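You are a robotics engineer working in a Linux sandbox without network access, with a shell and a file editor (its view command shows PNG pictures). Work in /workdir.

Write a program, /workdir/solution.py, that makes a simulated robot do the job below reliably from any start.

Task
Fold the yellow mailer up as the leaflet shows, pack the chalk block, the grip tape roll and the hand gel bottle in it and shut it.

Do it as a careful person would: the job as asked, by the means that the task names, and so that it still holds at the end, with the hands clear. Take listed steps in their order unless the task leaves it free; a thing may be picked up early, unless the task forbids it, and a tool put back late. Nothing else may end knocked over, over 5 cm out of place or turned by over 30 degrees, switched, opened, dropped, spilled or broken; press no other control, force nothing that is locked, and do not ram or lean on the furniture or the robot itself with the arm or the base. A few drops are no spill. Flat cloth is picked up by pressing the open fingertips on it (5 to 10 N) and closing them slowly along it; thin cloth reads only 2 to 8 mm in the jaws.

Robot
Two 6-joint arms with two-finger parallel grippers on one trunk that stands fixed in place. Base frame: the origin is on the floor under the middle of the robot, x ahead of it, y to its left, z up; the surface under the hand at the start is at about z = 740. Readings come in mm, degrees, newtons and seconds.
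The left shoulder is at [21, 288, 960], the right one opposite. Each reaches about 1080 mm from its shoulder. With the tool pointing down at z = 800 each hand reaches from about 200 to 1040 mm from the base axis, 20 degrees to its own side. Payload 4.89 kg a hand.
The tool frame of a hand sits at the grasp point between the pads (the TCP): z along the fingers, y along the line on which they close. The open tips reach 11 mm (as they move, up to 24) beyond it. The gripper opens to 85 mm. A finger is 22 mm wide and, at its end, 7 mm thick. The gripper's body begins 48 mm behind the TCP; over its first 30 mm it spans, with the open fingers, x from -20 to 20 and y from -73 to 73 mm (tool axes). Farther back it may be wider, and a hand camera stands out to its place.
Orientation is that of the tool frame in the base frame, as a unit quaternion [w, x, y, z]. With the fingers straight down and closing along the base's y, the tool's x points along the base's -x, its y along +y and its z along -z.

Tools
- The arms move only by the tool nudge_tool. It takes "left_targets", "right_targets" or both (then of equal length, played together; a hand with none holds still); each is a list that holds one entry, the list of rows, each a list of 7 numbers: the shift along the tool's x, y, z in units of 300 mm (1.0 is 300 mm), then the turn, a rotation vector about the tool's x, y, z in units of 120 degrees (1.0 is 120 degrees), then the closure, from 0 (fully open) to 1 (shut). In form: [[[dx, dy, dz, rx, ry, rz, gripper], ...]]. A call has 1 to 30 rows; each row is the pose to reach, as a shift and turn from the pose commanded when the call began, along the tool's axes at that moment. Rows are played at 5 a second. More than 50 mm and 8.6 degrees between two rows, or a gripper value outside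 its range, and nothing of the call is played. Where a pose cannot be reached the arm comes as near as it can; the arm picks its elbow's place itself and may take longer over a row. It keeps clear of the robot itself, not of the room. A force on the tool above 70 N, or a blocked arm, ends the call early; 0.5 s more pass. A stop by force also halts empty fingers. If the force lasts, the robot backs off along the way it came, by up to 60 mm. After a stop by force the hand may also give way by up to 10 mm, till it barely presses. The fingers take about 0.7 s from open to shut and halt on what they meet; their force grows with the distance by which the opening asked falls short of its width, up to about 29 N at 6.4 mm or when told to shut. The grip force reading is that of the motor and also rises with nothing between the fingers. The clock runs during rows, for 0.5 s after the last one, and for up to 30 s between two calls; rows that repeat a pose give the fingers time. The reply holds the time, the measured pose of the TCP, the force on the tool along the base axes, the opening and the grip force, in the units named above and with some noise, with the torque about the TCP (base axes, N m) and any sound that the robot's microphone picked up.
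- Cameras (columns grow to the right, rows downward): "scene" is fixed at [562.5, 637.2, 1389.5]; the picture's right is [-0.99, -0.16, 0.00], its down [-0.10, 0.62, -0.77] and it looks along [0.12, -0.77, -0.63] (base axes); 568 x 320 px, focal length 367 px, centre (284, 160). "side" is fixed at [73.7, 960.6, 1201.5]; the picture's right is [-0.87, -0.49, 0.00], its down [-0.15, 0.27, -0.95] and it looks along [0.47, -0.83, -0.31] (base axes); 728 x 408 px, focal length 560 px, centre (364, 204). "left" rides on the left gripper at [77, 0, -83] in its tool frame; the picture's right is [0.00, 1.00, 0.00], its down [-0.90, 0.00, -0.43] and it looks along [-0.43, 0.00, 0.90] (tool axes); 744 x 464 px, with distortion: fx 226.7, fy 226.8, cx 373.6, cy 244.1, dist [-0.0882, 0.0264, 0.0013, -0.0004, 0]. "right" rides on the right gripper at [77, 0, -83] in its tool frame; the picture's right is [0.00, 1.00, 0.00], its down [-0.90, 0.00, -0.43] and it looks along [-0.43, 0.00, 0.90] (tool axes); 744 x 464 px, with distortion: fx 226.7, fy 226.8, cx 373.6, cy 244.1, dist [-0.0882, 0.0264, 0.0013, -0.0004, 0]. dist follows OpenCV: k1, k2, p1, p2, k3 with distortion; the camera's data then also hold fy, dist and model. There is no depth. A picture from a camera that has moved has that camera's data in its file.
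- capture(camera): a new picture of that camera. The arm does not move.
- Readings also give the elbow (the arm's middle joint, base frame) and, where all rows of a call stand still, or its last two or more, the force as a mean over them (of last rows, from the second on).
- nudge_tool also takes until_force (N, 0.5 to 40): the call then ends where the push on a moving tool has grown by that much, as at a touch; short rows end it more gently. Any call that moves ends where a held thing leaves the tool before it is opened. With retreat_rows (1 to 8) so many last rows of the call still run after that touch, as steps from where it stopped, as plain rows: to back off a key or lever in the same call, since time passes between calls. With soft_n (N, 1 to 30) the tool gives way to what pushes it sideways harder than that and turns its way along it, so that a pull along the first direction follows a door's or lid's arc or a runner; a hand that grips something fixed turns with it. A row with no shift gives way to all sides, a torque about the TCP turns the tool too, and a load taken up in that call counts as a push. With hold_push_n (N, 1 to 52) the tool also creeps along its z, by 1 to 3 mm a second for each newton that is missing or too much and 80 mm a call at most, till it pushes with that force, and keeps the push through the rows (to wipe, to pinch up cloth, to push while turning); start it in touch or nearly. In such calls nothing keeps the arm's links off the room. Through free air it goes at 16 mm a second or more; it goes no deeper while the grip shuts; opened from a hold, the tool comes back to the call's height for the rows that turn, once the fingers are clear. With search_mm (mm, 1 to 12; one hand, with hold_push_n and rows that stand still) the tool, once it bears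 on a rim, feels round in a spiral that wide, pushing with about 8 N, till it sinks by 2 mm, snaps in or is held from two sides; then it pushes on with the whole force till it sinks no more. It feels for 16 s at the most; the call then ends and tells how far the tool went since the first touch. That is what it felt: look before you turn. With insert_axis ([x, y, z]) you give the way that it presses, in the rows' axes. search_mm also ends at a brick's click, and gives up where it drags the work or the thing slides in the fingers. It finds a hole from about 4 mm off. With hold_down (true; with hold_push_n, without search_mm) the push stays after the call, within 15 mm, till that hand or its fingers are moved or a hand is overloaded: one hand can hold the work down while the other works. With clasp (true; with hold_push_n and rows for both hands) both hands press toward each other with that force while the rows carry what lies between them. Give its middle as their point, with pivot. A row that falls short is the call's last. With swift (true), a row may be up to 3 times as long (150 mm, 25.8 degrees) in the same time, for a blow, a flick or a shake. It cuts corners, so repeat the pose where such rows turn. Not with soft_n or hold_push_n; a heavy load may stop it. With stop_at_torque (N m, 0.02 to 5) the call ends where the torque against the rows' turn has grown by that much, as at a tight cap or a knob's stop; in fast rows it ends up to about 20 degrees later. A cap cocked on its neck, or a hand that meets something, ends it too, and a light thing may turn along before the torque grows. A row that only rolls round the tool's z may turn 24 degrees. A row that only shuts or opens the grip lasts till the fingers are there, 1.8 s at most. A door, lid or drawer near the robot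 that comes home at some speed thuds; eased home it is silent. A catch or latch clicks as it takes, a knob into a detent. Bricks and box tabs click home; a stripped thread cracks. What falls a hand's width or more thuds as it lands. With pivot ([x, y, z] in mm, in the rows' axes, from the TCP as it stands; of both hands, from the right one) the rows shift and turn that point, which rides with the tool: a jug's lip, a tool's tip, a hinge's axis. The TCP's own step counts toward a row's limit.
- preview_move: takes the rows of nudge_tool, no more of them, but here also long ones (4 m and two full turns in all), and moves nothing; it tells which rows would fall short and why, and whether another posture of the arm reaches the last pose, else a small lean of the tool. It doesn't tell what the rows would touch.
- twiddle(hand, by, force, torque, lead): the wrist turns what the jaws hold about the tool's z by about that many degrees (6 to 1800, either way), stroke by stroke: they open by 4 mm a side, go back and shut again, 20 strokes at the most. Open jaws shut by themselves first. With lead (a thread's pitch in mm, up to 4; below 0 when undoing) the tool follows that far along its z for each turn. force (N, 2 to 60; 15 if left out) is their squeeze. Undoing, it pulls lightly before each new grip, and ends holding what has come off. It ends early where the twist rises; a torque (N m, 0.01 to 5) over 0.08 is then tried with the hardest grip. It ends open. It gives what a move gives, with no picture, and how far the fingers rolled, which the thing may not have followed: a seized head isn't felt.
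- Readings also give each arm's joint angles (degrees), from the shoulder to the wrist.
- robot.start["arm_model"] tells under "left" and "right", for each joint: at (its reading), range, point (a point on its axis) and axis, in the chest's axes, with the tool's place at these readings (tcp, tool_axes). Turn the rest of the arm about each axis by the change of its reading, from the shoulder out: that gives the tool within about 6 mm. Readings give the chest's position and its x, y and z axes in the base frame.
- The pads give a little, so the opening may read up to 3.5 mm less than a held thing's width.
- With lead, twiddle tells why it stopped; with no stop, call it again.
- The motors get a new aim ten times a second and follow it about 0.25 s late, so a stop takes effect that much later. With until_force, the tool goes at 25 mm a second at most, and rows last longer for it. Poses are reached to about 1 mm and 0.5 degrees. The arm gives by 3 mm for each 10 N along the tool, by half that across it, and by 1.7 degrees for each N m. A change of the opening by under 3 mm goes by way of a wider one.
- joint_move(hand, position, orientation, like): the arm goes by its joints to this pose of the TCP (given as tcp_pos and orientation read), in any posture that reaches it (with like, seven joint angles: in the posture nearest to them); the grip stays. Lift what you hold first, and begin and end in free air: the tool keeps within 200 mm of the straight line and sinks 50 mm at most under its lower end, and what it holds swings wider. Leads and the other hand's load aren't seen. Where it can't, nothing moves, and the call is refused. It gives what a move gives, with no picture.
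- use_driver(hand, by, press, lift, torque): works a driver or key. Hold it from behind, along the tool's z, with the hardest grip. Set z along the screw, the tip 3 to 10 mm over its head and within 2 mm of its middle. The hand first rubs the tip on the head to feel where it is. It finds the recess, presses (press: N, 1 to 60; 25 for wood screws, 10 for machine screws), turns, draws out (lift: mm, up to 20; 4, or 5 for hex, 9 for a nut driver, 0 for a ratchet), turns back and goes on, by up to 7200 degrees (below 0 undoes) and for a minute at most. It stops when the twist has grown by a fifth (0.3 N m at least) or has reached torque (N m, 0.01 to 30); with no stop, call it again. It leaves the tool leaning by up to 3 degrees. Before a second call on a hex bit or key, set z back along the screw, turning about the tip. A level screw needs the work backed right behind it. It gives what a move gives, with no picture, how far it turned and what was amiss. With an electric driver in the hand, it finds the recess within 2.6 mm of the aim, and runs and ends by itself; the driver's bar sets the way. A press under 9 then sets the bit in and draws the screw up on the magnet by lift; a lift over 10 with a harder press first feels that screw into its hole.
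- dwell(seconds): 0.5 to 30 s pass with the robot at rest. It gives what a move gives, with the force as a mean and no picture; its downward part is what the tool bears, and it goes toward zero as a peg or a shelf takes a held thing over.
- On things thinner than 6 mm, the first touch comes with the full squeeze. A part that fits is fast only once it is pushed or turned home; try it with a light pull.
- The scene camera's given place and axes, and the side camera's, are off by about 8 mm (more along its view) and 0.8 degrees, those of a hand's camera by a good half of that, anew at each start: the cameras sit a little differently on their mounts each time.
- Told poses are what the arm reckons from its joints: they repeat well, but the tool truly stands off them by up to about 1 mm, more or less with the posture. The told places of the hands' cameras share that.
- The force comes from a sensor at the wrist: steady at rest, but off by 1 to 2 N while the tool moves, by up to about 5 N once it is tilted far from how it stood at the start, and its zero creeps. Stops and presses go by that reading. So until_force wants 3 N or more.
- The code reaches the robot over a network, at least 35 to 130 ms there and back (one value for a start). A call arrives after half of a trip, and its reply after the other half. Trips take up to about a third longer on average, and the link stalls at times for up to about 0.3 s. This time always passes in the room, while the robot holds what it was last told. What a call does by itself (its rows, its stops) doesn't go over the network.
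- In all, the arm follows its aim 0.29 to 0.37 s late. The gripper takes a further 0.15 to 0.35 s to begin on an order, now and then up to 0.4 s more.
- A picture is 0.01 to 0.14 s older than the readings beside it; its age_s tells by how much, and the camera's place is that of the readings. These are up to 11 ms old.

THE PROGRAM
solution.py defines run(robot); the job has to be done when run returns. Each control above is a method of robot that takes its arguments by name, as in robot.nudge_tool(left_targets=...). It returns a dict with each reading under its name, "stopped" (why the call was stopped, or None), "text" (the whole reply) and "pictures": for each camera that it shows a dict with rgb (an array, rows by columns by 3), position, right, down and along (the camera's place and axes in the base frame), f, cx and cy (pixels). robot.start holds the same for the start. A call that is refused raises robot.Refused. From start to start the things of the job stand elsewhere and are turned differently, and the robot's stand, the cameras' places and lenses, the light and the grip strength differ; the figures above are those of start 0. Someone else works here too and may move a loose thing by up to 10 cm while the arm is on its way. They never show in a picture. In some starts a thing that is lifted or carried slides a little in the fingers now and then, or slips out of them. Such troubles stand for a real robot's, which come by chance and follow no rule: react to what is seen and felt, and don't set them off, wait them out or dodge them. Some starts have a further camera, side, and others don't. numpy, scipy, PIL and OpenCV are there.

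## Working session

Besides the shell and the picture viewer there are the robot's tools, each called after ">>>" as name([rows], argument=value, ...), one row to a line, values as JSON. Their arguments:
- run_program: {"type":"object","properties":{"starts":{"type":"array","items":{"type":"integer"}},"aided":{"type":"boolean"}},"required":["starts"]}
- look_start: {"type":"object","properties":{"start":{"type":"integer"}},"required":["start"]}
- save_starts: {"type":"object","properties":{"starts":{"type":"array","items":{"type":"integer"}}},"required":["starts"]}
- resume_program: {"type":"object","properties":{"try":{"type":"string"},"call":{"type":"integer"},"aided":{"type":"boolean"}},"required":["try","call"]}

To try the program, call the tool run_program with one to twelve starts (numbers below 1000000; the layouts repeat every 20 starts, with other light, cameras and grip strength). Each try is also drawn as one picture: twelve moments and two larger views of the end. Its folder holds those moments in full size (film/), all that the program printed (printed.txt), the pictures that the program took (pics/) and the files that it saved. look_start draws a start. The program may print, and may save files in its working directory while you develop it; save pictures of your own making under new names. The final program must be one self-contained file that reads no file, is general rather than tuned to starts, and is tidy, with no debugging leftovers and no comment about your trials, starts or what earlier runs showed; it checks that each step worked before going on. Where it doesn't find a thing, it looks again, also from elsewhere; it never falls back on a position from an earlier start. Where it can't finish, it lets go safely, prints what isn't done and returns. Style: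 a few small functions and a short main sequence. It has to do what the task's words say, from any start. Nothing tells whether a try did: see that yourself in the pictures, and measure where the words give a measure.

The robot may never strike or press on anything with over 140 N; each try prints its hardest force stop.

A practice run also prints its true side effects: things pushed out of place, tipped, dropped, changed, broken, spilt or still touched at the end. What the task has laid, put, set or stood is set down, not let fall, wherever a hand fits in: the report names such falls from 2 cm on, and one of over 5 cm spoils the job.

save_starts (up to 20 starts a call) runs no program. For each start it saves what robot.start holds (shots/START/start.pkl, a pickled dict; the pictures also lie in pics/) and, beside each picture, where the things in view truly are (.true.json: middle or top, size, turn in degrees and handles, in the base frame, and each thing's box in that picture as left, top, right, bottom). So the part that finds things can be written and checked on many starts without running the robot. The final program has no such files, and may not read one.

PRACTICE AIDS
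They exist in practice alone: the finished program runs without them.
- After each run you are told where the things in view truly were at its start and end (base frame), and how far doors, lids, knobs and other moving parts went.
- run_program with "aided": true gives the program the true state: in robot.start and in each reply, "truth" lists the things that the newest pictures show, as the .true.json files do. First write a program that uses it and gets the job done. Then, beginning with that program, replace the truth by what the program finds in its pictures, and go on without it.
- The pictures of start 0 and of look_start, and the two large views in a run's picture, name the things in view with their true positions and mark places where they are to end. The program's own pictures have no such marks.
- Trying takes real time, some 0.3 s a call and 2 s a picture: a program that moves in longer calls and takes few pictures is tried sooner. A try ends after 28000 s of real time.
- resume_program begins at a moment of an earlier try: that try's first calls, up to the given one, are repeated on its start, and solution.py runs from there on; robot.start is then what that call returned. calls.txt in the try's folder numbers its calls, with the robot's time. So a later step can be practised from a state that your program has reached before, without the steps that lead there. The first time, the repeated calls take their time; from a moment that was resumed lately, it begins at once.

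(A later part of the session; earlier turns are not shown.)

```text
truly, parts that move: yellow mailer left outer wall turns from 90 (shut) to 0 (open) degrees: -0 at the start, -0 to 90.5 on the way, 89.5 at the end; yellow mailer left wall top turns from 90 (shut) to 0 (open) degrees: 0 at the start, 0 to 97.2 on the way, 87.5 at the end; yellow mailer left front ear turns from 90 (shut) to 0 (open) degrees: -0 at the start, -33.2 to 146.4 on the way, 89.5 at the end; yellow mailer front wall turns from 90 (shut) to 0 (open) degrees: 0 at the start, 0 to 148 on the way, 85.7 at the end; yellow mailer left back ear turns from 90 (shut) to 0 (open) degrees: 0 at the start, -27.8 to 144.1 on the way, 89.5 at the end; yellow mailer back wall turns from 90 (shut) to 0 (open) degrees: -0 at the start, -0.2 to 147.9 on the way, 91.4 at the end; yellow mailer left inner wall turns from 90 (shut) to 0 (open) degrees: 0 at the start, 0 to 109.4 on the way, 91.7 at the end; yellow mailer left lid wing turns from 90 (shut) to 0 (open) degrees: 0 at the start, 0 to 152.5 on the way, 88.9 at the end

start 63: the program ran to its end; ended at 635 s after 279 calls; force stops 0; side effects: none; picture: runs/053_start63/film.png
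truly, at the start (base frame, mm): yellow mailer middle [790.0, 155.0, 741.0], turned 63.0 degrees; chalk block middle [579.0, -207.0, 755.0], turned 131.0 degrees; yellow mailer inside top [786.0, 157.0, 743.0], turned 63.0 degrees; grip tape roll middle [814.0, -116.0, 752.0], turned -34.0 degrees; hand gel bottle middle [682.0, -106.0, 751.0], turned -77.0 degrees; yellow mailer tuck flap middle [564.0, 270.0, 741.0], turned to -0.0 degrees (shut 90.0, open 0.0); yellow mailer left lid wing middle [587.0, 138.0, 741.0], turned to 0.0 degrees (shut 90.0, open 0.0); yellow mailer lid middle [637.0, 233.0, 741.0], turned to -0.0 degrees (shut 90.0, open 0.0); vinyl hand weight middle [556.0, -340.0, 761.0], turned 0.0 degrees; yellow mailer left back ear middle [659.0, 86.0, 741.0], turned to 0.0 degrees (shut 90.0, open 0.0); yellow mailer back wall middle [712.0, 195.0, 741.0], turned to -0.0 degrees (shut 90.0, open 0.0); yellow mailer right lid wing middle [684.0, 329.0, 741.0], turned to 0.0 degrees (shut 90.0, open 0.0); vinyl hand weight middle [644.0, -340.0, 764.0], turned 0.0 degrees; yellow mailer left inner wall middle [705.0, -11.0, 741.0], turned to 0.0 degrees (shut 90.0, open 0.0); yellow mailer right back ear middle [768.0, 302.0, 741.0], turned to 0.0 degrees (shut 90.0, open 0.0); vinyl hand weight middle [732.0, -340.0, 761.0], turned 0.0 degrees
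truly, at the end (base frame, mm): yellow mailer middle [571.0, 138.0, 741.0], turned -90.0 degrees; chalk block middle [580.0, 147.0, 758.0], turned 180.0 degrees; yellow mailer inside top [575.0, 138.0, 743.0], turned -90.0 degrees; grip tape roll middle [569.0, 86.0, 755.0], turned 33.0 degrees; hand gel bottle middle [582.0, 196.0, 754.0], turned 179.0 degrees; yellow mailer right wall top middle [571.0, 43.0, 797.0], turned to 84.8 degrees (shut 90.0, open 0.0); yellow mailer left wall top middle [572.0, 233.0, 797.0], turned to 85.8 degrees (shut 90.0, open 0.0); yellow mailer right front ear middle [535.0, 43.0, 770.0], turned to 89.5 degrees (shut 90.0, open 0.0); yellow mailer left front ear middle [536.0, 233.0, 770.0], turned to 89.5 degrees (shut 90.0, open 0.0); yellow mailer right outer wall middle [571.0, 39.0, 769.0], turned to 89.5 degrees (shut 90.0, open 0.0); yellow mailer left outer wall middle [572.0, 237.0, 769.0], turned to 89.5 degrees (shut 90.0, open 0.0); yellow mailer right lid wing middle [570.0, 51.0, 774.0], turned to 88.9 degrees (shut 90.0, open 0.0); yellow mailer right inner wall middle [571.0, 47.0, 770.0], turned to 94.5 degrees (shut 90.0, open 0.0); yellow mailer left lid wing middle [572.0, 225.0, 774.0], turned to 88.9 degrees (shut 90.0, open 0.0); yellow mailer left inner wall middle [572.0, 229.0, 770.0], turned to 93.4 degrees (shut 90.0, open 0.0); yellow mailer right back ear middle [603.0, 43.0, 767.0], turned to 89.5 degrees (shut 90.0, open 0.0)
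truly, parts that move: yellow mailer tuck flap turns from 90 (shut) to 0 (open) degrees: -0 at the start, -0 to 112.3 on the way, 88.5 at the end; yellow mailer left lid wing turns from 90 (shut) to 0 (open) degrees: 0 at the start, 0 to 154.9 on the way, 88.9 at the end; yellow mailer lid turns from 90 (shut) to 0 (open) degrees: -0 at the start, -4.4 to 90.9 on the way, 90.9 at the end; yellow mailer left back ear turns from 90 (shut) to 0 (open) degrees: 0 at the start, -33.1 to 143.7 on the way, 89.5 at the end; yellow mailer back wall turns from 90 (shut) to 0 (open) degrees: -0 at the start, -0.4 to 149.3 on the way, 91.4 at the end; yellow mailer right lid wing turns from 90 (shut) to 0 (open) degrees: 0 at the start, -1.4 to 153.9 on the way, 88.9 at the end; yellow mailer left inner wall turns from 90 (shut) to 0 (open) degrees: 0 at the start, 0 to 108.2 on the way, 93.4 at the end; yellow mailer right back ear turns from 90 (shut) to 0 (open) degrees: 0 at the start, -33.1 to 144.6 on the way, 89.5 at the end

start 64: the program ran to its end; ended at 599 s after 272 calls; force stops 0; side effects: none; picture: runs/053_start64/film.png
truly, at the start (base frame, mm): yellow mailer middle [629.0, 134.0, 741.0], turned -81.0 degrees; chalk block middle [645.0, -215.0, 755.0], turned -115.0 degrees; yellow mailer inside top [633.0, 135.0, 743.0], turned -81.0 degrees; grip tape roll middle [811.0, -24.0, 752.0], turned -62.0 degrees; hand gel bottle middle [804.0, -195.0, 751.0], turned 62.0 degrees; yellow mailer left back ear middle [695.0, 267.0, 741.0], turned to 0.0 degrees (shut 90.0, open 0.0); yellow mailer left wall top middle [606.0, 289.0, 741.0], turned to 0.0 degrees (shut 90.0, open 0.0); yellow mailer left outer wall middle [610.0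, 259.0, 741.0], turned to -0.0 degrees (shut 90.0, open 0.0); yellow mailer left inner wall middle [601.0, 319.0, 741.0], turned to 0.0 degrees (shut 90.0, open 0.0); yellow mailer left lid wing middle [784.0, 267.0, 741.0], turned to 0.0 degrees (shut 90.0, open 0.0); yellow mailer left front ear middle [527.0, 241.0, 741.0], turned to -0.0 degrees (shut 90.0, open 0.0); yellow mailer back wall middle [715.0, 147.0, 741.0], turned to -0.0 degrees (shut 90.0, open 0.0); vinyl hand weight middle [644.0, -390.0, 764.0], turned 0.0 degrees; yellow mailer right inner wall middle [658.0, -51.0, 741.0], turned to 0.0 degrees (shut 90.0, open 0.0); scrap tray middle [716.0, 465.0, 752.0], turned -90.0 degrees; vinyl hand weight middle [556.0, -390.0, 761.0], turned 0.0 degrees
truly, at the end (base frame, mm): yellow mailer middle [576.0, 41.0, 741.0], turned -89.0 degrees; chalk block middle [583.0, 50.0, 758.0], turned -179.0 degrees; yellow mailer inside top [580.0, 41.0, 743.0], turned -89.0 degrees; grip tape roll middle [574.0, -12.0, 755.0], turned 1.0 degrees; hand gel bottle middle [581.0, 99.0, 754.0], turned 2.0 degrees; yellow mailer right lid wing middle [574.0, -47.0, 813.0], turned to 87.8 degrees (shut 90.0, open 0.0); yellow mailer left lid wing middle [572.0, 128.0, 813.0], turned to 87.8 degrees (shut 90.0, open 0.0); yellow mailer right wall top middle [577.0, -55.0, 797.0], turned to 86.3 degrees (shut 90.0, open 0.0); yellow mailer left wall top middle [574.0, 136.0, 797.0], turned to 87.6 degrees (shut 90.0, open 0.0); yellow mailer tuck flap middle [517.0, 40.0, 852.0], turned to 57.3 degrees (shut 90.0, open 0.0); yellow mailer right front ear middle [544.0, -55.0, 767.0], turned to 89.5 degrees (shut 90.0, open 0.0); yellow mailer left front ear middle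 [542.0, 135.0, 767.0], turned to 89.5 degrees (shut 90.0, open 0.0); yellow mailer right outer wall middle [577.0, -58.0, 769.0], turned to 89.5 degrees (shut 90.0, open 0.0); yellow mailer left outer wall middle [574.0, 139.0, 769.0], turned to 89.5 degrees (shut 90.0, open 0.0); yellow mailer right inner wall middle [577.0, -51.0, 770.0], turned to 93.0 degrees (shut 90.0, open 0.0); yellow mailer left inner wall middle [575.0, 132.0, 770.0], turned to 91.7 degrees (shut 90.0, open 0.0)
truly, parts that move: yellow mailer left back ear turns from 90 (shut) to 0 (open) degrees: 0 at the start, -27.8 to 143.5 on the way, 89.5 at the end; yellow mailer left wall top turns from 90 (shut) to 0 (open) degrees: 0 at the start, 0 to 97.7 on the way, 87.6 at the end; yellow mailer left outer wall turns from 90 (shut) to 0 (open) degrees: -0 at the start, -0 to 90.5 on the way, 89.5 at the end; yellow mailer left inner wall turns from 90 (shut) to 0 (open) degrees: 0 at the start, 0 to 107.3 on the way, 91.7 at the end; yellow mailer left lid wing turns from 90 (shut) to 0 (open) degrees: 0 at the start, 0 to 152.9 on the way, 87.8 at the end; yellow mailer left front ear turns from 90 (shut) to 0 (open) degrees: -0 at the start, -27.9 to 146.4 on the way, 89.5 at the end; yellow mailer back wall turns from 90 (shut) to 0 (open) degrees: -0 at the start, -0.5 to 147.8 on the way, 91.4 at the end; yellow mailer right inner wall turns from 90 (shut) to 0 (open) degrees: 0 at the start, 0 to 109.3 on the way, 93 at the end

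start 65: the program ran to its end; ended at 598 s after 274 calls; force stops 0; side effects: none; picture: runs/053_start65/film.png
truly, at the start (base frame, mm): yellow mailer middle [736.0, 240.0, 741.0], turned -84.0 degrees; chalk block middle [644.0, -88.0, 755.0], turned -65.0 degrees; yellow mailer inside top [740.0, 240.0, 743.0], turned -84.0 degrees; grip tape roll middle [768.0, -119.0, 752.0], turned -16.0 degrees; hand gel bottle middle [888.0, 3.0, 751.0], turned -40.0 degrees; yellow mailer left wall top middle [721.0, 396.0, 741.0], turned to 0.0 degrees (shut 90.0, open 0.0); yellow mailer left outer wall middle [724.0, 365.0, 741.0], turned to -0.0 degrees (shut 90.0, open 0.0); yellow mailer left inner wall middle [718.0, 426.0, 741.0], turned to 0.0 degrees (shut 90.0, open 0.0); yellow mailer left front ear middle [639.0, 352.0, 741.0], turned to -0.0 degrees (shut 90.0, open 0.0); yellow mailer left back ear middle [809.0, 369.0, 741.0], turned to 0.0 degrees (shut 90.0, open 0.0); yellow mailer front wall middle [650.0, 232.0, 741.0], turned to 0.0 degrees (shut 90.0, open 0.0); scrap tray middle [766.0, 565.0, 752.0], turned -90.0 degrees; yellow mailer back wall middle [822.0, 248.0, 741.0], turned to -0.0 degrees (shut 90.0, open 0.0); yellow mailer left lid wing middle [898.0, 363.0, 741.0], turned to 0.0 degrees (shut 90.0, open 0.0); yellow mailer lid middle [907.0, 257.0, 741.0], turned to -0.0 degrees (shut 90.0, open 0.0); vinyl hand weight middle [606.0, -290.0, 761.0], turned 0.0 degrees
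truly, at the end (base frame, mm): yellow mailer middle [622.0, 159.0, 741.0], turned -90.0 degrees; chalk block middle [629.0, 170.0, 758.0], turned -180.0 degrees; yellow mailer inside top [626.0, 159.0, 743.0], turned -90.0 degrees; grip tape roll middle [619.0, 110.0, 755.0], turned 47.0 degrees; hand gel bottle middle [631.0, 217.0, 754.0], turned 1.0 degrees; yellow mailer right wall top middle [622.0, 63.0, 797.0], turned to 84.7 degrees (shut 90.0, open 0.0); yellow mailer left wall top middle [622.0, 254.0, 797.0], turned to 88.0 degrees (shut 90.0, open 0.0); yellow mailer right front ear middle [587.0, 63.0, 770.0], turned to 89.5 degrees (shut 90.0, open 0.0); yellow mailer left front ear middle [587.0, 254.0, 770.0], turned to 89.5 degrees (shut 90.0, open 0.0); yellow mailer right outer wall middle [622.0, 60.0, 769.0], turned to 89.5 degrees (shut 90.0, open 0.0); yellow mailer left outer wall middle [622.0, 257.0, 769.0], turned to 89.5 degrees (shut 90.0, open 0.0); yellow mailer right lid wing middle [621.0, 71.0, 774.0], turned to 88.9 degrees (shut 90.0, open 0.0); yellow mailer right inner wall middle [622.0, 67.0, 770.0], turned to 94.5 degrees (shut 90.0, open 0.0); yellow mailer left lid wing middle [621.0, 246.0, 774.0], turned to 89.0 degrees (shut 90.0, open 0.0); yellow mailer left inner wall middle [622.0, 250.0, 770.0], turned to 91.3 degrees (shut 90.0, open 0.0); yellow mailer right back ear middle [654.0, 63.0, 767.0], turned to 89.5 degrees (shut 90.0, open 0.0)
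truly, parts that move: yellow mailer left wall top turns from 90 (shut) to 0 (open) degrees: 0 at the start, 0 to 97.7 on the way, 88 at the end; yellow mailer left outer wall turns from 90 (shut) to 0 (open) degrees: -0 at the start, -0 to 90.5 on the way, 89.5 at the end; yellow mailer left inner wall turns from 90 (shut) to 0 (open) degrees: 0 at the start, 0 to 110.2 on the way, 91.3 at the end; yellow mailer left front ear turns from 90 (shut) to 0 (open) degrees: -0 at the start, -27.9 to 146.1 on the way, 89.5 at the end; yellow mailer left back ear turns from 90 (shut) to 0 (open) degrees: 0 at the start, -28.1 to 145.2 on the way, 89.5 at the end; yellow mailer front wall turns from 90 (shut) to 0 (open) degrees: 0 at the start, -0.1 to 146.6 on the way, 85.7 at the end; yellow mailer back wall turns from 90 (shut) to 0 (open) degrees: -0 at the start, -0.4 to 148.1 on the way, 91.4 at the end; yellow mailer left lid wing turns from 90 (shut) to 0 (open) degrees: 0 at the start, 0 to 155.6 on the way, 89 at the end

start 66: the program ran to its end; ended at 631 s after 281 calls; force stops 0; side effects: none; picture: runs/053_start66/film.png
truly, at the start (base frame, mm): yellow mailer middle [828.0, 114.0, 741.0], turned 48.0 degrees; chalk block middle [656.0, -95.0, 755.0], turned 155.0 degrees; yellow mailer inside top [825.0, 117.0, 743.0], turned 48.0 degrees; grip tape roll middle [812.0, -188.0, 752.0], turned 163.0 degrees; hand gel bottle middle [639.0, -203.0, 751.0], turned 40.0 degrees; vinyl hand weight middle [694.0, -340.0, 764.0], turned 0.0 degrees; vinyl hand weight middle [606.0, -340.0, 761.0], turned 0.0 degrees; yellow mailer tuck flap middle [642.0, 284.0, 741.0], turned to -0.0 degrees (shut 90.0, open 0.0); yellow mailer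 lid middle [702.0, 230.0, 741.0], turned to -0.0 degrees (shut 90.0, open 0.0); yellow mailer right lid wing middle [773.0, 310.0, 741.0], turned to 0.0 degrees (shut 90.0, open 0.0); vinyl hand weight middle [782.0, -340.0, 761.0], turned 0.0 degrees; yellow mailer back wall middle [764.0, 172.0, 741.0], turned to -0.0 degrees (shut 90.0, open 0.0); yellow mailer right back ear middle [847.0, 261.0, 741.0], turned to 0.0 degrees (shut 90.0, open 0.0); thumb nut middle [650.0, -454.0, 749.0], turned -90.0 degrees; yellow mailer left lid wing middle [628.0, 151.0, 741.0], turned to 0.0 degrees (shut 90.0, open 0.0); thumb nut middle [738.0, -454.0, 749.0], turned -90.0 degrees
truly, at the end (base frame, mm): yellow mailer middle [622.0, 159.0, 741.0], turned -91.0 degrees; chalk block middle [632.0, 168.0, 758.0], turned 179.0 degrees; yellow mailer inside top [626.0, 159.0, 743.0], turned -91.0 degrees; grip tape roll middle [620.0, 108.0, 755.0], turned -126.0 degrees; hand gel bottle middle [632.0, 215.0, 754.0], turned 0.0 degrees; yellow mailer left wall top middle [624.0, 254.0, 797.0], turned to 88.2 degrees (shut 90.0, open 0.0); yellow mailer right wall top middle [620.0, 64.0, 797.0], turned to 86.3 degrees (shut 90.0, open 0.0); yellow mailer left front ear middle [589.0, 255.0, 770.0], turned to 89.5 degrees (shut 90.0, open 0.0); yellow mailer right front ear middle [585.0, 64.0, 770.0], turned to 89.5 degrees (shut 90.0, open 0.0); yellow mailer left outer wall middle [624.0, 257.0, 769.0], turned to 89.5 degrees (shut 90.0, open 0.0); yellow mailer right outer wall middle [620.0, 60.0, 769.0], turned to 89.5 degrees (shut 90.0, open 0.0); yellow mailer left lid wing middle [623.0, 246.0, 774.0], turned to 90.2 degrees (shut 90.0, open 0.0); yellow mailer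 left inner wall middle [623.0, 250.0, 770.0], turned to 91.1 degrees (shut 90.0, open 0.0); yellow mailer right inner wall middle [621.0, 67.0, 770.0], turned to 92.9 degrees (shut 90.0, open 0.0); yellow mailer right lid wing middle [620.0, 72.0, 774.0], turned to 90.6 degrees (shut 90.0, open 0.0); yellow mailer left back ear middle [656.0, 253.0, 767.0], turned to 89.5 degrees (shut 90.0, open 0.0)
truly, parts that move: yellow mailer tuck flap turns from 90 (shut) to 0 (open) degrees: -0 at the start, -0 to 112.4 on the way, 88.5 at the end; yellow mailer lid turns from 90 (shut) to 0 (open) degrees: -0 at the start, -5.4 to 90.9 on the way, 90.9 at the end; yellow mailer right lid wing turns from 90 (shut) to 0 (open) degrees: 0 at the start, -6.1 to 157.9 on the way, 90.6 at the end; yellow mailer back wall turns from 90 (shut) to 0 (open) degrees: -0 at the start, -0.4 to 148.1 on the way, 91.4 at the end; yellow mailer right back ear turns from 90 (shut) to 0 (open) degrees: 0 at the start, -28.1 to 145.2 on the way, 89.5 at the end; yellow mailer left lid wing turns from 90 (shut) to 0 (open) degrees: 0 at the start, 0 to 156.9 on the way, 90.2 at the end; yellow mailer left outer wall turns from 90 (shut) to 0 (open) degrees: -0 at the start, -0 to 90.5 on the way, 89.5 at the end; yellow mailer left front ear turns from 90 (shut) to 0 (open) degrees: -0 at the start, -31.6 to 145.1 on the way, 89.5 at the end

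start 68: the program ran to its end; ended at 611 s after 262 calls; force stops 0; side effects: none; picture: runs/053_start68/film.png
truly, at the start (base frame, mm): yellow mailer middle [533.0, 141.0, 741.0], turned -99.0 degrees; chalk block middle [615.0, -193.0, 755.0], turned -151.0 degrees; yellow mailer inside top [537.0, 140.0, 743.0], turned -99.0 degrees; grip tape roll middle [647.0, -72.0, 752.0], turned -41.0 degrees; hand gel bottle middle [784.0, -107.0, 751.0], turned -82.0 degrees; yellow mailer left wall top middle [558.0, 296.0, 741.0], turned to 0.0 degrees (shut 90.0, open 0.0); yellow mailer left outer wall middle [553.0, 265.0, 741.0], turned to -0.0 degrees (shut 90.0, open 0.0); yellow mailer left inner wall middle [563.0, 326.0, 741.0], turned to 0.0 degrees (shut 90.0, open 0.0); vinyl hand weight middle [594.0, -340.0, 764.0], turned 0.0 degrees; yellow mailer left front ear middle [469.0, 274.0, 741.0], turned to -0.0 degrees (shut 90.0, open 0.0); vinyl hand weight middle [682.0, -340.0, 761.0], turned 0.0 degrees; yellow mailer left back ear middle [637.0, 246.0, 741.0], turned to 0.0 degrees (shut 90.0, open 0.0); vinyl hand weight middle [506.0, -340.0, 761.0], turned 0.0 degrees; vinyl hand weight middle [770.0, -340.0, 764.0], turned 0.0 degrees; yellow mailer front wall middle [448.0, 155.0, 741.0], turned to 0.0 degrees (shut 90.0, open 0.0); yellow mailer back wall middle [619.0, 127.0, 741.0], turned to -0.0 degrees (shut 90.0, open 0.0)
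truly, at the end (base frame, mm): yellow mailer middle [563.0, 182.0, 741.0], turned -90.0 degrees; chalk block middle [572.0, 193.0, 758.0], turned 179.0 degrees; yellow mailer inside top [567.0, 182.0, 743.0], turned -90.0 degrees; grip tape roll middle [560.0, 135.0, 755.0], turned 17.0 degrees; hand gel bottle middle [573.0, 240.0, 754.0], turned 179.0 degrees; yellow mailer right wall top middle [562.0, 87.0, 797.0], turned to 86.0 degrees (shut 90.0, open 0.0); yellow mailer left wall top middle [564.0, 277.0, 797.0], turned to 86.0 degrees (shut 90.0, open 0.0); yellow mailer right front ear middle [527.0, 87.0, 770.0], turned to 89.5 degrees (shut 90.0, open 0.0); yellow mailer left front ear middle [528.0, 277.0, 770.0], turned to 89.5 degrees (shut 90.0, open 0.0); yellow mailer right outer wall middle [562.0, 83.0, 769.0], turned to 89.5 degrees (shut 90.0, open 0.0); yellow mailer right inner wall middle [562.0, 91.0, 770.0], turned to 93.2 degrees (shut 90.0, open 0.0); yellow mailer right lid wing middle [562.0, 95.0, 774.0], turned to 90.2 degrees (shut 90.0, open 0.0); yellow mailer left outer wall middle [564.0, 281.0, 769.0], turned to 89.5 degrees (shut 90.0, open 0.0); yellow mailer left lid wing middle [563.0, 269.0, 774.0], turned to 89.7 degrees (shut 90.0, open 0.0); yellow mailer left inner wall middle [564.0, 273.0, 770.0], turned to 93.2 degrees (shut 90.0, open 0.0); yellow mailer right back ear middle [595.0, 87.0, 767.0], turned to 89.5 degrees (shut 90.0, open 0.0)
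truly, parts that move: yellow mailer left wall top turns from 90 (shut) to 0 (open) degrees: 0 at the start, 0 to 96.9 on the way, 86 at the end; yellow mailer left outer wall turns from 90 (shut) to 0 (open) degrees: -0 at the start, -0 to 90.5 on the way, 89.5 at the end; yellow mailer left inner wall turns from 90 (shut) to 0 (open) degrees: 0 at the start, 0 to 109.1 on the way, 93.2 at the end; yellow mailer left front ear turns from 90 (shut) to 0 (open) degrees: -0 at the start, -29.3 to 144.5 on the way, 89.5 at the end; yellow mailer left back ear turns from 90 (shut) to 0 (open) degrees: 0 at the start, -27.2 to 144.6 on the way, 89.5 at the end; yellow mailer front wall turns from 90 (shut) to 0 (open) degrees: 0 at the start, -0.1 to 147.1 on the way, 84.2 at the end; yellow mailer back wall turns from 90 (shut) to 0 (open) degrees: -0 at the start, -0.4 to 147.3 on the way, 91.4 at the end; yellow mailer right back ear turns from 90 (shut) to 0 (open) degrees: 0 at the start, -27.2 to 144.6 on the way, 89.5 at the end

start 72: the program ran to its end; ended at 614 s after 270 calls; force stops 0; side effects: none; picture: runs/053_start72/film.png
truly, at the start (base frame, mm): yellow mailer middle [762.0, 132.0, 741.0], turned -75.0 degrees; chalk block middle [907.0, -31.0, 755.0], turned 34.0 degrees; yellow mailer inside top [766.0, 133.0, 743.0], turned -75.0 degrees; grip tape roll middle [799.0, -196.0, 752.0], turned 82.0 degrees; hand gel bottle middle [950.0, -198.0, 751.0], turned -48.0 degrees; vinyl hand weight middle [744.0, -340.0, 764.0], turned 0.0 degrees; vinyl hand weight middle [656.0, -340.0, 761.0], turned 0.0 degrees; thumb nut middle [700.0, -454.0, 749.0], turned -90.0 degrees; vinyl hand weight middle [832.0, -340.0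, 761.0], turned 0.0 degrees; thumb nut middle [788.0, -454.0, 749.0], turned -90.0 degrees; yellow mailer left front ear middle [649.0, 228.0, 741.0], turned to -0.0 degrees (shut 90.0, open 0.0); yellow mailer left outer wall middle [731.0, 254.0, 741.0], turned to -0.0 degrees (shut 90.0, open 0.0); yellow mailer left wall top middle [723.0, 284.0, 741.0], turned to 0.0 degrees (shut 90.0, open 0.0); yellow mailer front wall middle [679.0, 110.0, 741.0], turned to 0.0 degrees (shut 90.0, open 0.0); yellow mailer left inner wall middle [715.0, 313.0, 741.0], turned to 0.0 degrees (shut 90.0, open 0.0); vinyl hand weight middle [920.0, -340.0, 764.0], turned 0.0 degrees
truly, at the end (base frame, mm): yellow mailer middle [672.0, 57.0, 741.0], turned -89.0 degrees; chalk block middle [681.0, 66.0, 758.0], turned 0.0 degrees; yellow mailer inside top [676.0, 57.0, 743.0], turned -89.0 degrees; grip tape roll middle [672.0, 6.0, 755.0], turned 156.0 degrees; hand gel bottle middle [680.0, 113.0, 754.0], turned 1.0 degrees; yellow mailer right wall top middle [674.0, -38.0, 797.0], turned to 86.0 degrees (shut 90.0, open 0.0); yellow mailer left wall top middle [671.0, 153.0, 797.0], turned to 88.3 degrees (shut 90.0, open 0.0); yellow mailer right front ear middle [639.0, -38.0, 770.0], turned to 89.5 degrees (shut 90.0, open 0.0); yellow mailer left front ear middle [636.0, 152.0, 770.0], turned to 89.5 degrees (shut 90.0, open 0.0); yellow mailer right outer wall middle [674.0, -41.0, 769.0], turned to 89.5 degrees (shut 90.0, open 0.0); yellow mailer left outer wall middle [671.0, 156.0, 769.0], turned to 89.5 degrees (shut 90.0, open 0.0); yellow mailer right lid wing middle [673.0, -30.0, 774.0], turned to 89.5 degrees (shut 90.0, open 0.0); yellow mailer right inner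 wall middle [674.0, -34.0, 770.0], turned to 93.3 degrees (shut 90.0, open 0.0); yellow mailer left lid wing middle [671.0, 145.0, 774.0], turned to 89.7 degrees (shut 90.0, open 0.0); yellow mailer left inner wall middle [671.0, 149.0, 770.0], turned to 91.0 degrees (shut 90.0, open 0.0); yellow mailer right back ear middle [706.0, -37.0, 767.0], turned to 89.5 degrees (shut 90.0, open 0.0)
truly, parts that move: yellow mailer left front ear turns from 90 (shut) to 0 (open) degrees: -0 at the start, -27.9 to 145.9 on the way, 89.5 at the end; yellow mailer left outer wall turns from 90 (shut) to 0 (open) degrees: -0 at the start, -0 to 90.5 on the way, 89.5 at the end; yellow mailer left wall top turns from 90 (shut) to 0 (open) degrees: 0 at the start, 0 to 98.5 on the way, 88.3 at the end; yellow mailer front wall turns from 90 (shut) to 0 (open) degrees: 0 at the start, -0.1 to 146.7 on the way, 85.8 at the end; yellow mailer left inner wall turns from 90 (shut) to 0 (open) degrees: 0 at the start, 0 to 104.6 on the way, 91 at the end; yellow mailer left back ear turns from 90 (shut) to 0 (open) degrees: 0 at the start, -27.8 to 144.7 on the way, 89.5 at the end; yellow mailer right outer wall turns from 90 (shut) to 0 (open) degrees: -0 at the start, -0.2 to 90.5 on the way, 89.5 at the end; yellow mailer right wall top turns from 90 (shut) to 0 (open) degrees: 0 at the start, 0 to 97.7 on the way, 86 at the end

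start 74: the program ran to its end; ended at 609 s after 269 calls; force stops 0; side effects: none; picture: runs/053_start74/film.png
truly, at the start (base frame, mm): yellow mailer middle [550.0, 14.0, 741.0], turned -75.0 degrees; chalk block middle [453.0, -216.0, 755.0], turned 118.0 degrees; yellow mailer inside top [554.0, 15.0, 743.0], turned -75.0 degrees; grip tape roll middle [781.0, -125.0, 752.0], turned -128.0 degrees; hand gel bottle middle [555.0, -299.0, 751.0], turned 38.0 degrees; yellow mailer left outer wall middle [518.0, 136.0, 741.0], turned to -0.0 degrees (shut 90.0, open 0.0); yellow mailer left back ear middle [601.0, 153.0, 741.0], turned to 0.0 degrees (shut 90.0, open 0.0); yellow mailer left wall top middle [510.0, 166.0, 741.0], turned to 0.0 degrees (shut 90.0, open 0.0); yellow mailer left inner wall middle [502.0, 195.0, 741.0], turned to 0.0 degrees (shut 90.0, open 0.0); yellow mailer back wall middle [634.0, 37.0, 741.0], turned to -0.0 degrees (shut 90.0, open 0.0); yellow mailer left front ear middle [437.0, 109.0, 741.0], turned to -0.0 degrees (shut 90.0, open 0.0); yellow mailer front wall middle [467.0, -8.0, 741.0], turned to 0.0 degrees (shut 90.0, open 0.0); yellow mailer left lid wing middle [690.0, 163.0, 741.0], turned to 0.0 degrees (shut 90.0, open 0.0); yellow mailer lid middle [716.0, 59.0, 741.0], turned to -0.0 degrees (shut 90.0, open 0.0); vinyl hand weight middle [632.0, -440.0, 761.0], turned 0.0 degrees; vinyl hand weight middle [544.0, -440.0, 764.0], turned 0.0 degrees
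truly, at the end (base frame, mm): yellow mailer middle [561.0, 41.0, 741.0], turned -91.0 degrees; chalk block middle [571.0, 51.0, 758.0], turned 180.0 degrees; yellow mailer inside top [565.0, 41.0, 743.0], turned -91.0 degrees; grip tape roll middle [559.0, -9.0, 755.0], turned -60.0 degrees; hand gel bottle middle [570.0, 99.0, 754.0], turned 1.0 degrees; yellow mailer right wall top middle [561.0, -54.0, 797.0], turned to 87.6 degrees (shut 90.0, open 0.0); yellow mailer left wall top middle [562.0, 137.0, 797.0], turned to 87.6 degrees (shut 90.0, open 0.0); yellow mailer right front ear middle [525.0, -53.0, 770.0], turned to 89.5 degrees (shut 90.0, open 0.0); yellow mailer left front ear middle [527.0, 137.0, 770.0], turned to 89.5 degrees (shut 90.0, open 0.0); yellow mailer right outer wall middle [561.0, -57.0, 769.0], turned to 89.5 degrees (shut 90.0, open 0.0); yellow mailer left outer wall middle [562.0, 140.0, 769.0], turned to 89.5 degrees (shut 90.0, open 0.0); yellow mailer right lid wing middle [560.0, -46.0, 774.0], turned to 88.9 degrees (shut 90.0, open 0.0); yellow mailer right inner wall middle [561.0, -50.0, 770.0], turned to 91.7 degrees (shut 90.0, open 0.0); yellow mailer left lid wing middle [562.0, 129.0, 774.0], turned to 88.9 degrees (shut 90.0, open 0.0); yellow mailer left inner wall middle [562.0, 133.0, 770.0], turned to 91.6 degrees (shut 90.0, open 0.0); yellow mailer right back ear middle [593.0, -54.0, 767.0], turned to 89.5 degrees (shut 90.0, open 0.0)
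truly, parts that move: yellow mailer left outer wall turns from 90 (shut) to 0 (open) degrees: -0 at the start, -0 to 90.5 on the way, 89.5 at the end; yellow mailer left back ear turns from 90 (shut) to 0 (open) degrees: 0 at the start, -27.8 to 143.4 on the way, 89.5 at the end; yellow mailer left wall top turns from 90 (shut) to 0 (open) degrees: 0 at the start, 0 to 97.6 on the way, 87.6 at the end; yellow mailer left inner wall turns from 90 (shut) to 0 (open) degrees: 0 at the start, 0 to 109.5 on the way, 91.6 at the end; yellow mailer back wall turns from 90 (shut) to 0 (open) degrees: -0 at the start, -0.3 to 147.9 on the way, 91.4 at the end; yellow mailer left front ear turns from 90 (shut) to 0 (open) degrees: -0 at the start, -39.8 to 145.8 on the way, 89.5 at the end; yellow mailer front wall turns from 90 (shut) to 0 (open) degrees: 0 at the start, -0.1 to 149.5 on the way, 84.3 at the end; yellow mailer left lid wing turns from 90 (shut) to 0 (open) degrees: 0 at the start, 0 to 153.6 on the way, 88.9 at the end

start 77: the program ran to its end; ended at 590 s after 261 calls; force stops 0; side effects: none; picture: runs/053_start77/film.png
truly, at the start (base frame, mm): yellow mailer middle [732.0, 28.0, 741.0], turned -78.0 degrees; chalk block middle [670.0, -273.0, 755.0], turned -99.0 degrees; yellow mailer inside top [736.0, 28.0, 743.0], turned -78.0 degrees; grip tape roll middle [1002.0, -115.0, 752.0], turned 145.0 degrees; hand gel bottle middle [855.0, -244.0, 751.0], turned -176.0 degrees; yellow mailer left front ear middle [624.0, 129.0, 741.0], turned to -0.0 degrees (shut 90.0, open 0.0); yellow mailer right front ear middle [673.0, -108.0, 741.0], turned to -0.0 degrees (shut 90.0, open 0.0); vinyl hand weight middle [656.0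, -440.0, 761.0], turned 0.0 degrees; yellow mailer left wall top middle [700.0, 181.0, 741.0], turned to 0.0 degrees (shut 90.0, open 0.0); yellow mailer left outer wall middle [706.0, 151.0, 741.0], turned to -0.0 degrees (shut 90.0, open 0.0); yellow mailer front wall middle [647.0, 10.0, 741.0], turned to 0.0 degrees (shut 90.0, open 0.0); yellow mailer left inner wall middle [693.0, 211.0, 741.0], turned to 0.0 degrees (shut 90.0, open 0.0); yellow mailer right inner wall middle [770.0, -156.0, 741.0], turned to 0.0 degrees (shut 90.0, open 0.0); yellow mailer right wall top middle [764.0, -126.0, 741.0], turned to 0.0 degrees (shut 90.0, open 0.0); yellow mailer right outer wall middle [758.0, -96.0, 741.0], turned to -0.0 degrees (shut 90.0, open 0.0); vinyl hand weight middle [744.0, -440.0, 764.0], turned 0.0 degrees
truly, at the end (base frame, mm): yellow mailer middle [673.0, 16.0, 741.0], turned -90.0 degrees; chalk block middle [682.0, 27.0, 758.0], turned 180.0 degrees; yellow mailer inside top [677.0, 16.0, 743.0], turned -90.0 degrees; grip tape roll middle [669.0, -36.0, 755.0], turned -143.0 degrees; hand gel bottle middle [683.0, 74.0, 754.0], turned 178.0 degrees; yellow mailer right wall top middle [672.0, -79.0, 797.0], turned to 86.1 degrees (shut 90.0, open 0.0); yellow mailer left wall top middle [673.0, 111.0, 797.0], turned to 85.8 degrees (shut 90.0, open 0.0); yellow mailer right front ear middle [636.0, -79.0, 770.0], turned to 89.5 degrees (shut 90.0, open 0.0); yellow mailer left front ear middle [637.0, 111.0, 770.0], turned to 89.5 degrees (shut 90.0, open 0.0); yellow mailer right outer wall middle [672.0, -83.0, 769.0], turned to 89.5 degrees (shut 90.0, open 0.0); yellow mailer left outer wall middle [673.0, 114.0, 769.0], turned to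 89.5 degrees (shut 90.0, open 0.0); yellow mailer right lid wing middle [672.0, -72.0, 774.0], turned to 88.9 degrees (shut 90.0, open 0.0); yellow mailer right inner wall middle [672.0, -76.0, 770.0], turned to 93.1 degrees (shut 90.0, open 0.0); yellow mailer left lid wing middle [673.0, 103.0, 774.0], turned to 88.9 degrees (shut 90.0, open 0.0); yellow mailer left inner wall middle [673.0, 107.0, 770.0], turned to 93.5 degrees (shut 90.0, open 0.0); yellow mailer right back ear middle [704.0, -79.0, 767.0], turned to 89.5 degrees (shut 90.0, open 0.0)
truly, parts that move: yellow mailer left front ear turns from 90 (shut) to 0 (open) degrees: -0 at the start, -27.9 to 145.5 on the way, 89.5 at the end; yellow mailer right front ear turns from 90 (shut) to 0 (open) degrees: -0 at the start, -27.9 to 148.2 on the way, 89.5 at the end; yellow mailer left wall top turns from 90 (shut) to 0 (open) degrees: 0 at the start, 0 to 97.5 on the way, 85.8 at the end; yellow mailer left outer wall turns from 90 (shut) to 0 (open) degrees: -0 at the start, -0 to 90.5 on the way, 89.5 at the end; yellow mailer front wall turns from 90 (shut) to 0 (open) degrees: 0 at the start, 0 to 146.6 on the way, 84.2 at the end; yellow mailer left inner wall turns from 90 (shut) to 0 (open) degrees: 0 at the start, 0 to 108.9 on the way, 93.5 at the end; yellow mailer right inner wall turns from 90 (shut) to 0 (open) degrees: 0 at the start, 0 to 101.7 on the way, 93.1 at the end; yellow mailer right wall top turns from 90 (shut) to 0 (open) degrees: 0 at the start, 0 to 97.8 on the way, 86.1 at the end

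start 78: the program ran to its end; ended at 576 s after 279 calls; force stops 0; side effects: none; picture: runs/053_start78/film.png
truly, at the start (base frame, mm): yellow mailer middle [629.0, 56.0, 741.0], turned -95.0 degrees; chalk block middle [527.0, -310.0, 755.0], turned 124.0 degrees; yellow mailer inside top [633.0, 55.0, 743.0], turned -95.0 degrees; grip tape roll middle [633.0, -220.0, 752.0], turned -27.0 degrees; hand gel bottle middle [755.0, -178.0, 751.0], turned 43.0 degrees; vinyl hand weight middle [594.0, -490.0, 764.0], turned 0.0 degrees; vinyl hand weight middle [682.0, -490.0, 761.0], turned 0.0 degrees; vinyl hand weight middle [506.0, -490.0, 761.0], turned 0.0 degrees; yellow mailer left wall top middle [643.0, 212.0, 741.0], turned to 0.0 degrees (shut 90.0, open 0.0); yellow mailer left outer wall middle [640.0, 181.0, 741.0], turned to -0.0 degrees (shut 90.0, open 0.0); yellow mailer left inner wall middle [646.0, 242.0, 741.0], turned to 0.0 degrees (shut 90.0, open 0.0); yellow mailer left front ear middle [555.0, 184.0, 741.0], turned to -0.0 degrees (shut 90.0, open 0.0); vinyl hand weight middle [770.0, -490.0, 764.0], turned 0.0 degrees; yellow mailer left back ear middle [725.0, 169.0, 741.0], turned to 0.0 degrees (shut 90.0, open 0.0); thumb nut middle [638.0, -604.0, 749.0], turned -90.0 degrees; thumb nut middle [550.0, -604.0, 749.0], turned -90.0 degrees
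truly, at the end (base frame, mm): yellow mailer middle [564.0, 39.0, 741.0], turned -90.0 degrees; chalk block middle [573.0, 51.0, 758.0], turned 180.0 degrees; yellow mailer inside top [568.0, 39.0, 743.0], turned -90.0 degrees; grip tape roll middle [561.0, -9.0, 755.0], turned 44.0 degrees; hand gel bottle middle [572.0, 98.0, 754.0], turned 1.0 degrees; yellow mailer tuck flap middle [641.0, 39.0, 934.0], turned to 0.5 degrees (shut 90.0, open 0.0); yellow mailer lid middle [633.0, 39.0, 854.0], turned to -1.5 degrees (shut 90.0, open 0.0); yellow mailer left lid wing middle [634.0, 146.0, 855.0], turned to -0.0 degrees (shut 90.0, open 0.0); yellow mailer left wall top middle [565.0, 134.0, 797.0], turned to 87.5 degrees (shut 90.0, open 0.0); yellow mailer right lid wing middle [632.0, -68.0, 855.0], turned to 1.2 degrees (shut 90.0, open 0.0); yellow mailer left inner wall middle [565.0, 131.0, 770.0], turned to 91.8 degrees (shut 90.0, open 0.0); yellow mailer left back ear middle [600.0, 134.0, 770.0], turned to 89.5 degrees (shut 90.0, open 0.0); yellow mailer left outer wall middle [565.0, 138.0, 769.0], turned to 89.4 degrees (shut 90.0, open 0.0); yellow mailer back wall middle [625.0, 39.0, 769.0], turned to 85.8 degrees (shut 90.0, open 0.0); yellow mailer left front ear middle [530.0, 134.0, 770.0], turned to 89.5 degrees (shut 90.0, open 0.0); yellow mailer front wall middle [503.0, 39.0, 769.0], turned to 85.7 degrees (shut 90.0, open 0.0)
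truly, parts that move: yellow mailer left wall top turns from 90 (shut) to 0 (open) degrees: 0 at the start, 0 to 98 on the way, 87.5 at the end; yellow mailer left outer wall turns from 90 (shut) to 0 (open) degrees: -0 at the start, -0 to 90.5 on the way, 89.4 at the end; yellow mailer left inner wall turns from 90 (shut) to 0 (open) degrees: 0 at the start, 0 to 109.9 on the way, 91.8 at the end; yellow mailer left front ear turns from 90 (shut) to 0 (open) degrees: -0 at the start, -32.1 to 145.5 on the way, 89.5 at the end; yellow mailer left back ear turns from 90 (shut) to 0 (open) degrees: 0 at the start, -24.3 to 142.5 on the way, 89.5 at the end; yellow mailer right back ear turns from 90 (shut) to 0 (open) degrees: 0 at the start, -24.3 to 145.6 on the way, 89.5 at the end; yellow mailer right outer wall turns from 90 (shut) to 0 (open) degrees: -0 at the start, -0.2 to 90.5 on the way, 89.5 at the end; yellow mailer right wall top turns from 90 (shut) to 0 (open) degrees: 0 at the start, 0 to 97.6 on the way, 88 at the end
```

```bash
cd /workdir && ./sm 053
```

```text
053_start60: The mailer is folded, packed and shut. 0 thud
053_start61: The mailer is folded, packed and shut. 0 thud
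053_start62: The mailer is folded, packed and shut. 0 thud
053_start63: The mailer is folded, packed and shut. 0 thud
053_start64: Not done: the mailer is not shut; the lid is not shut with its wings and tuck inside. 0 thud
053_start65: The mailer is folded, packed and shut. 0 thud
053_start66: The mailer is folded, packed and shut. 0 thud
053_start68: The mailer is folded, packed and shut. 0 thud
053_start72: The mailer is folded, packed and shut. 0 thud
053_start74: The mailer is folded, packed and shut. 0 thud
053_start77: The mailer is folded, packed and shut. 0 thud
053_start78: Not done: the mailer is not packed, not shut; the things do not all lie in their places in the box. 0 thud
```

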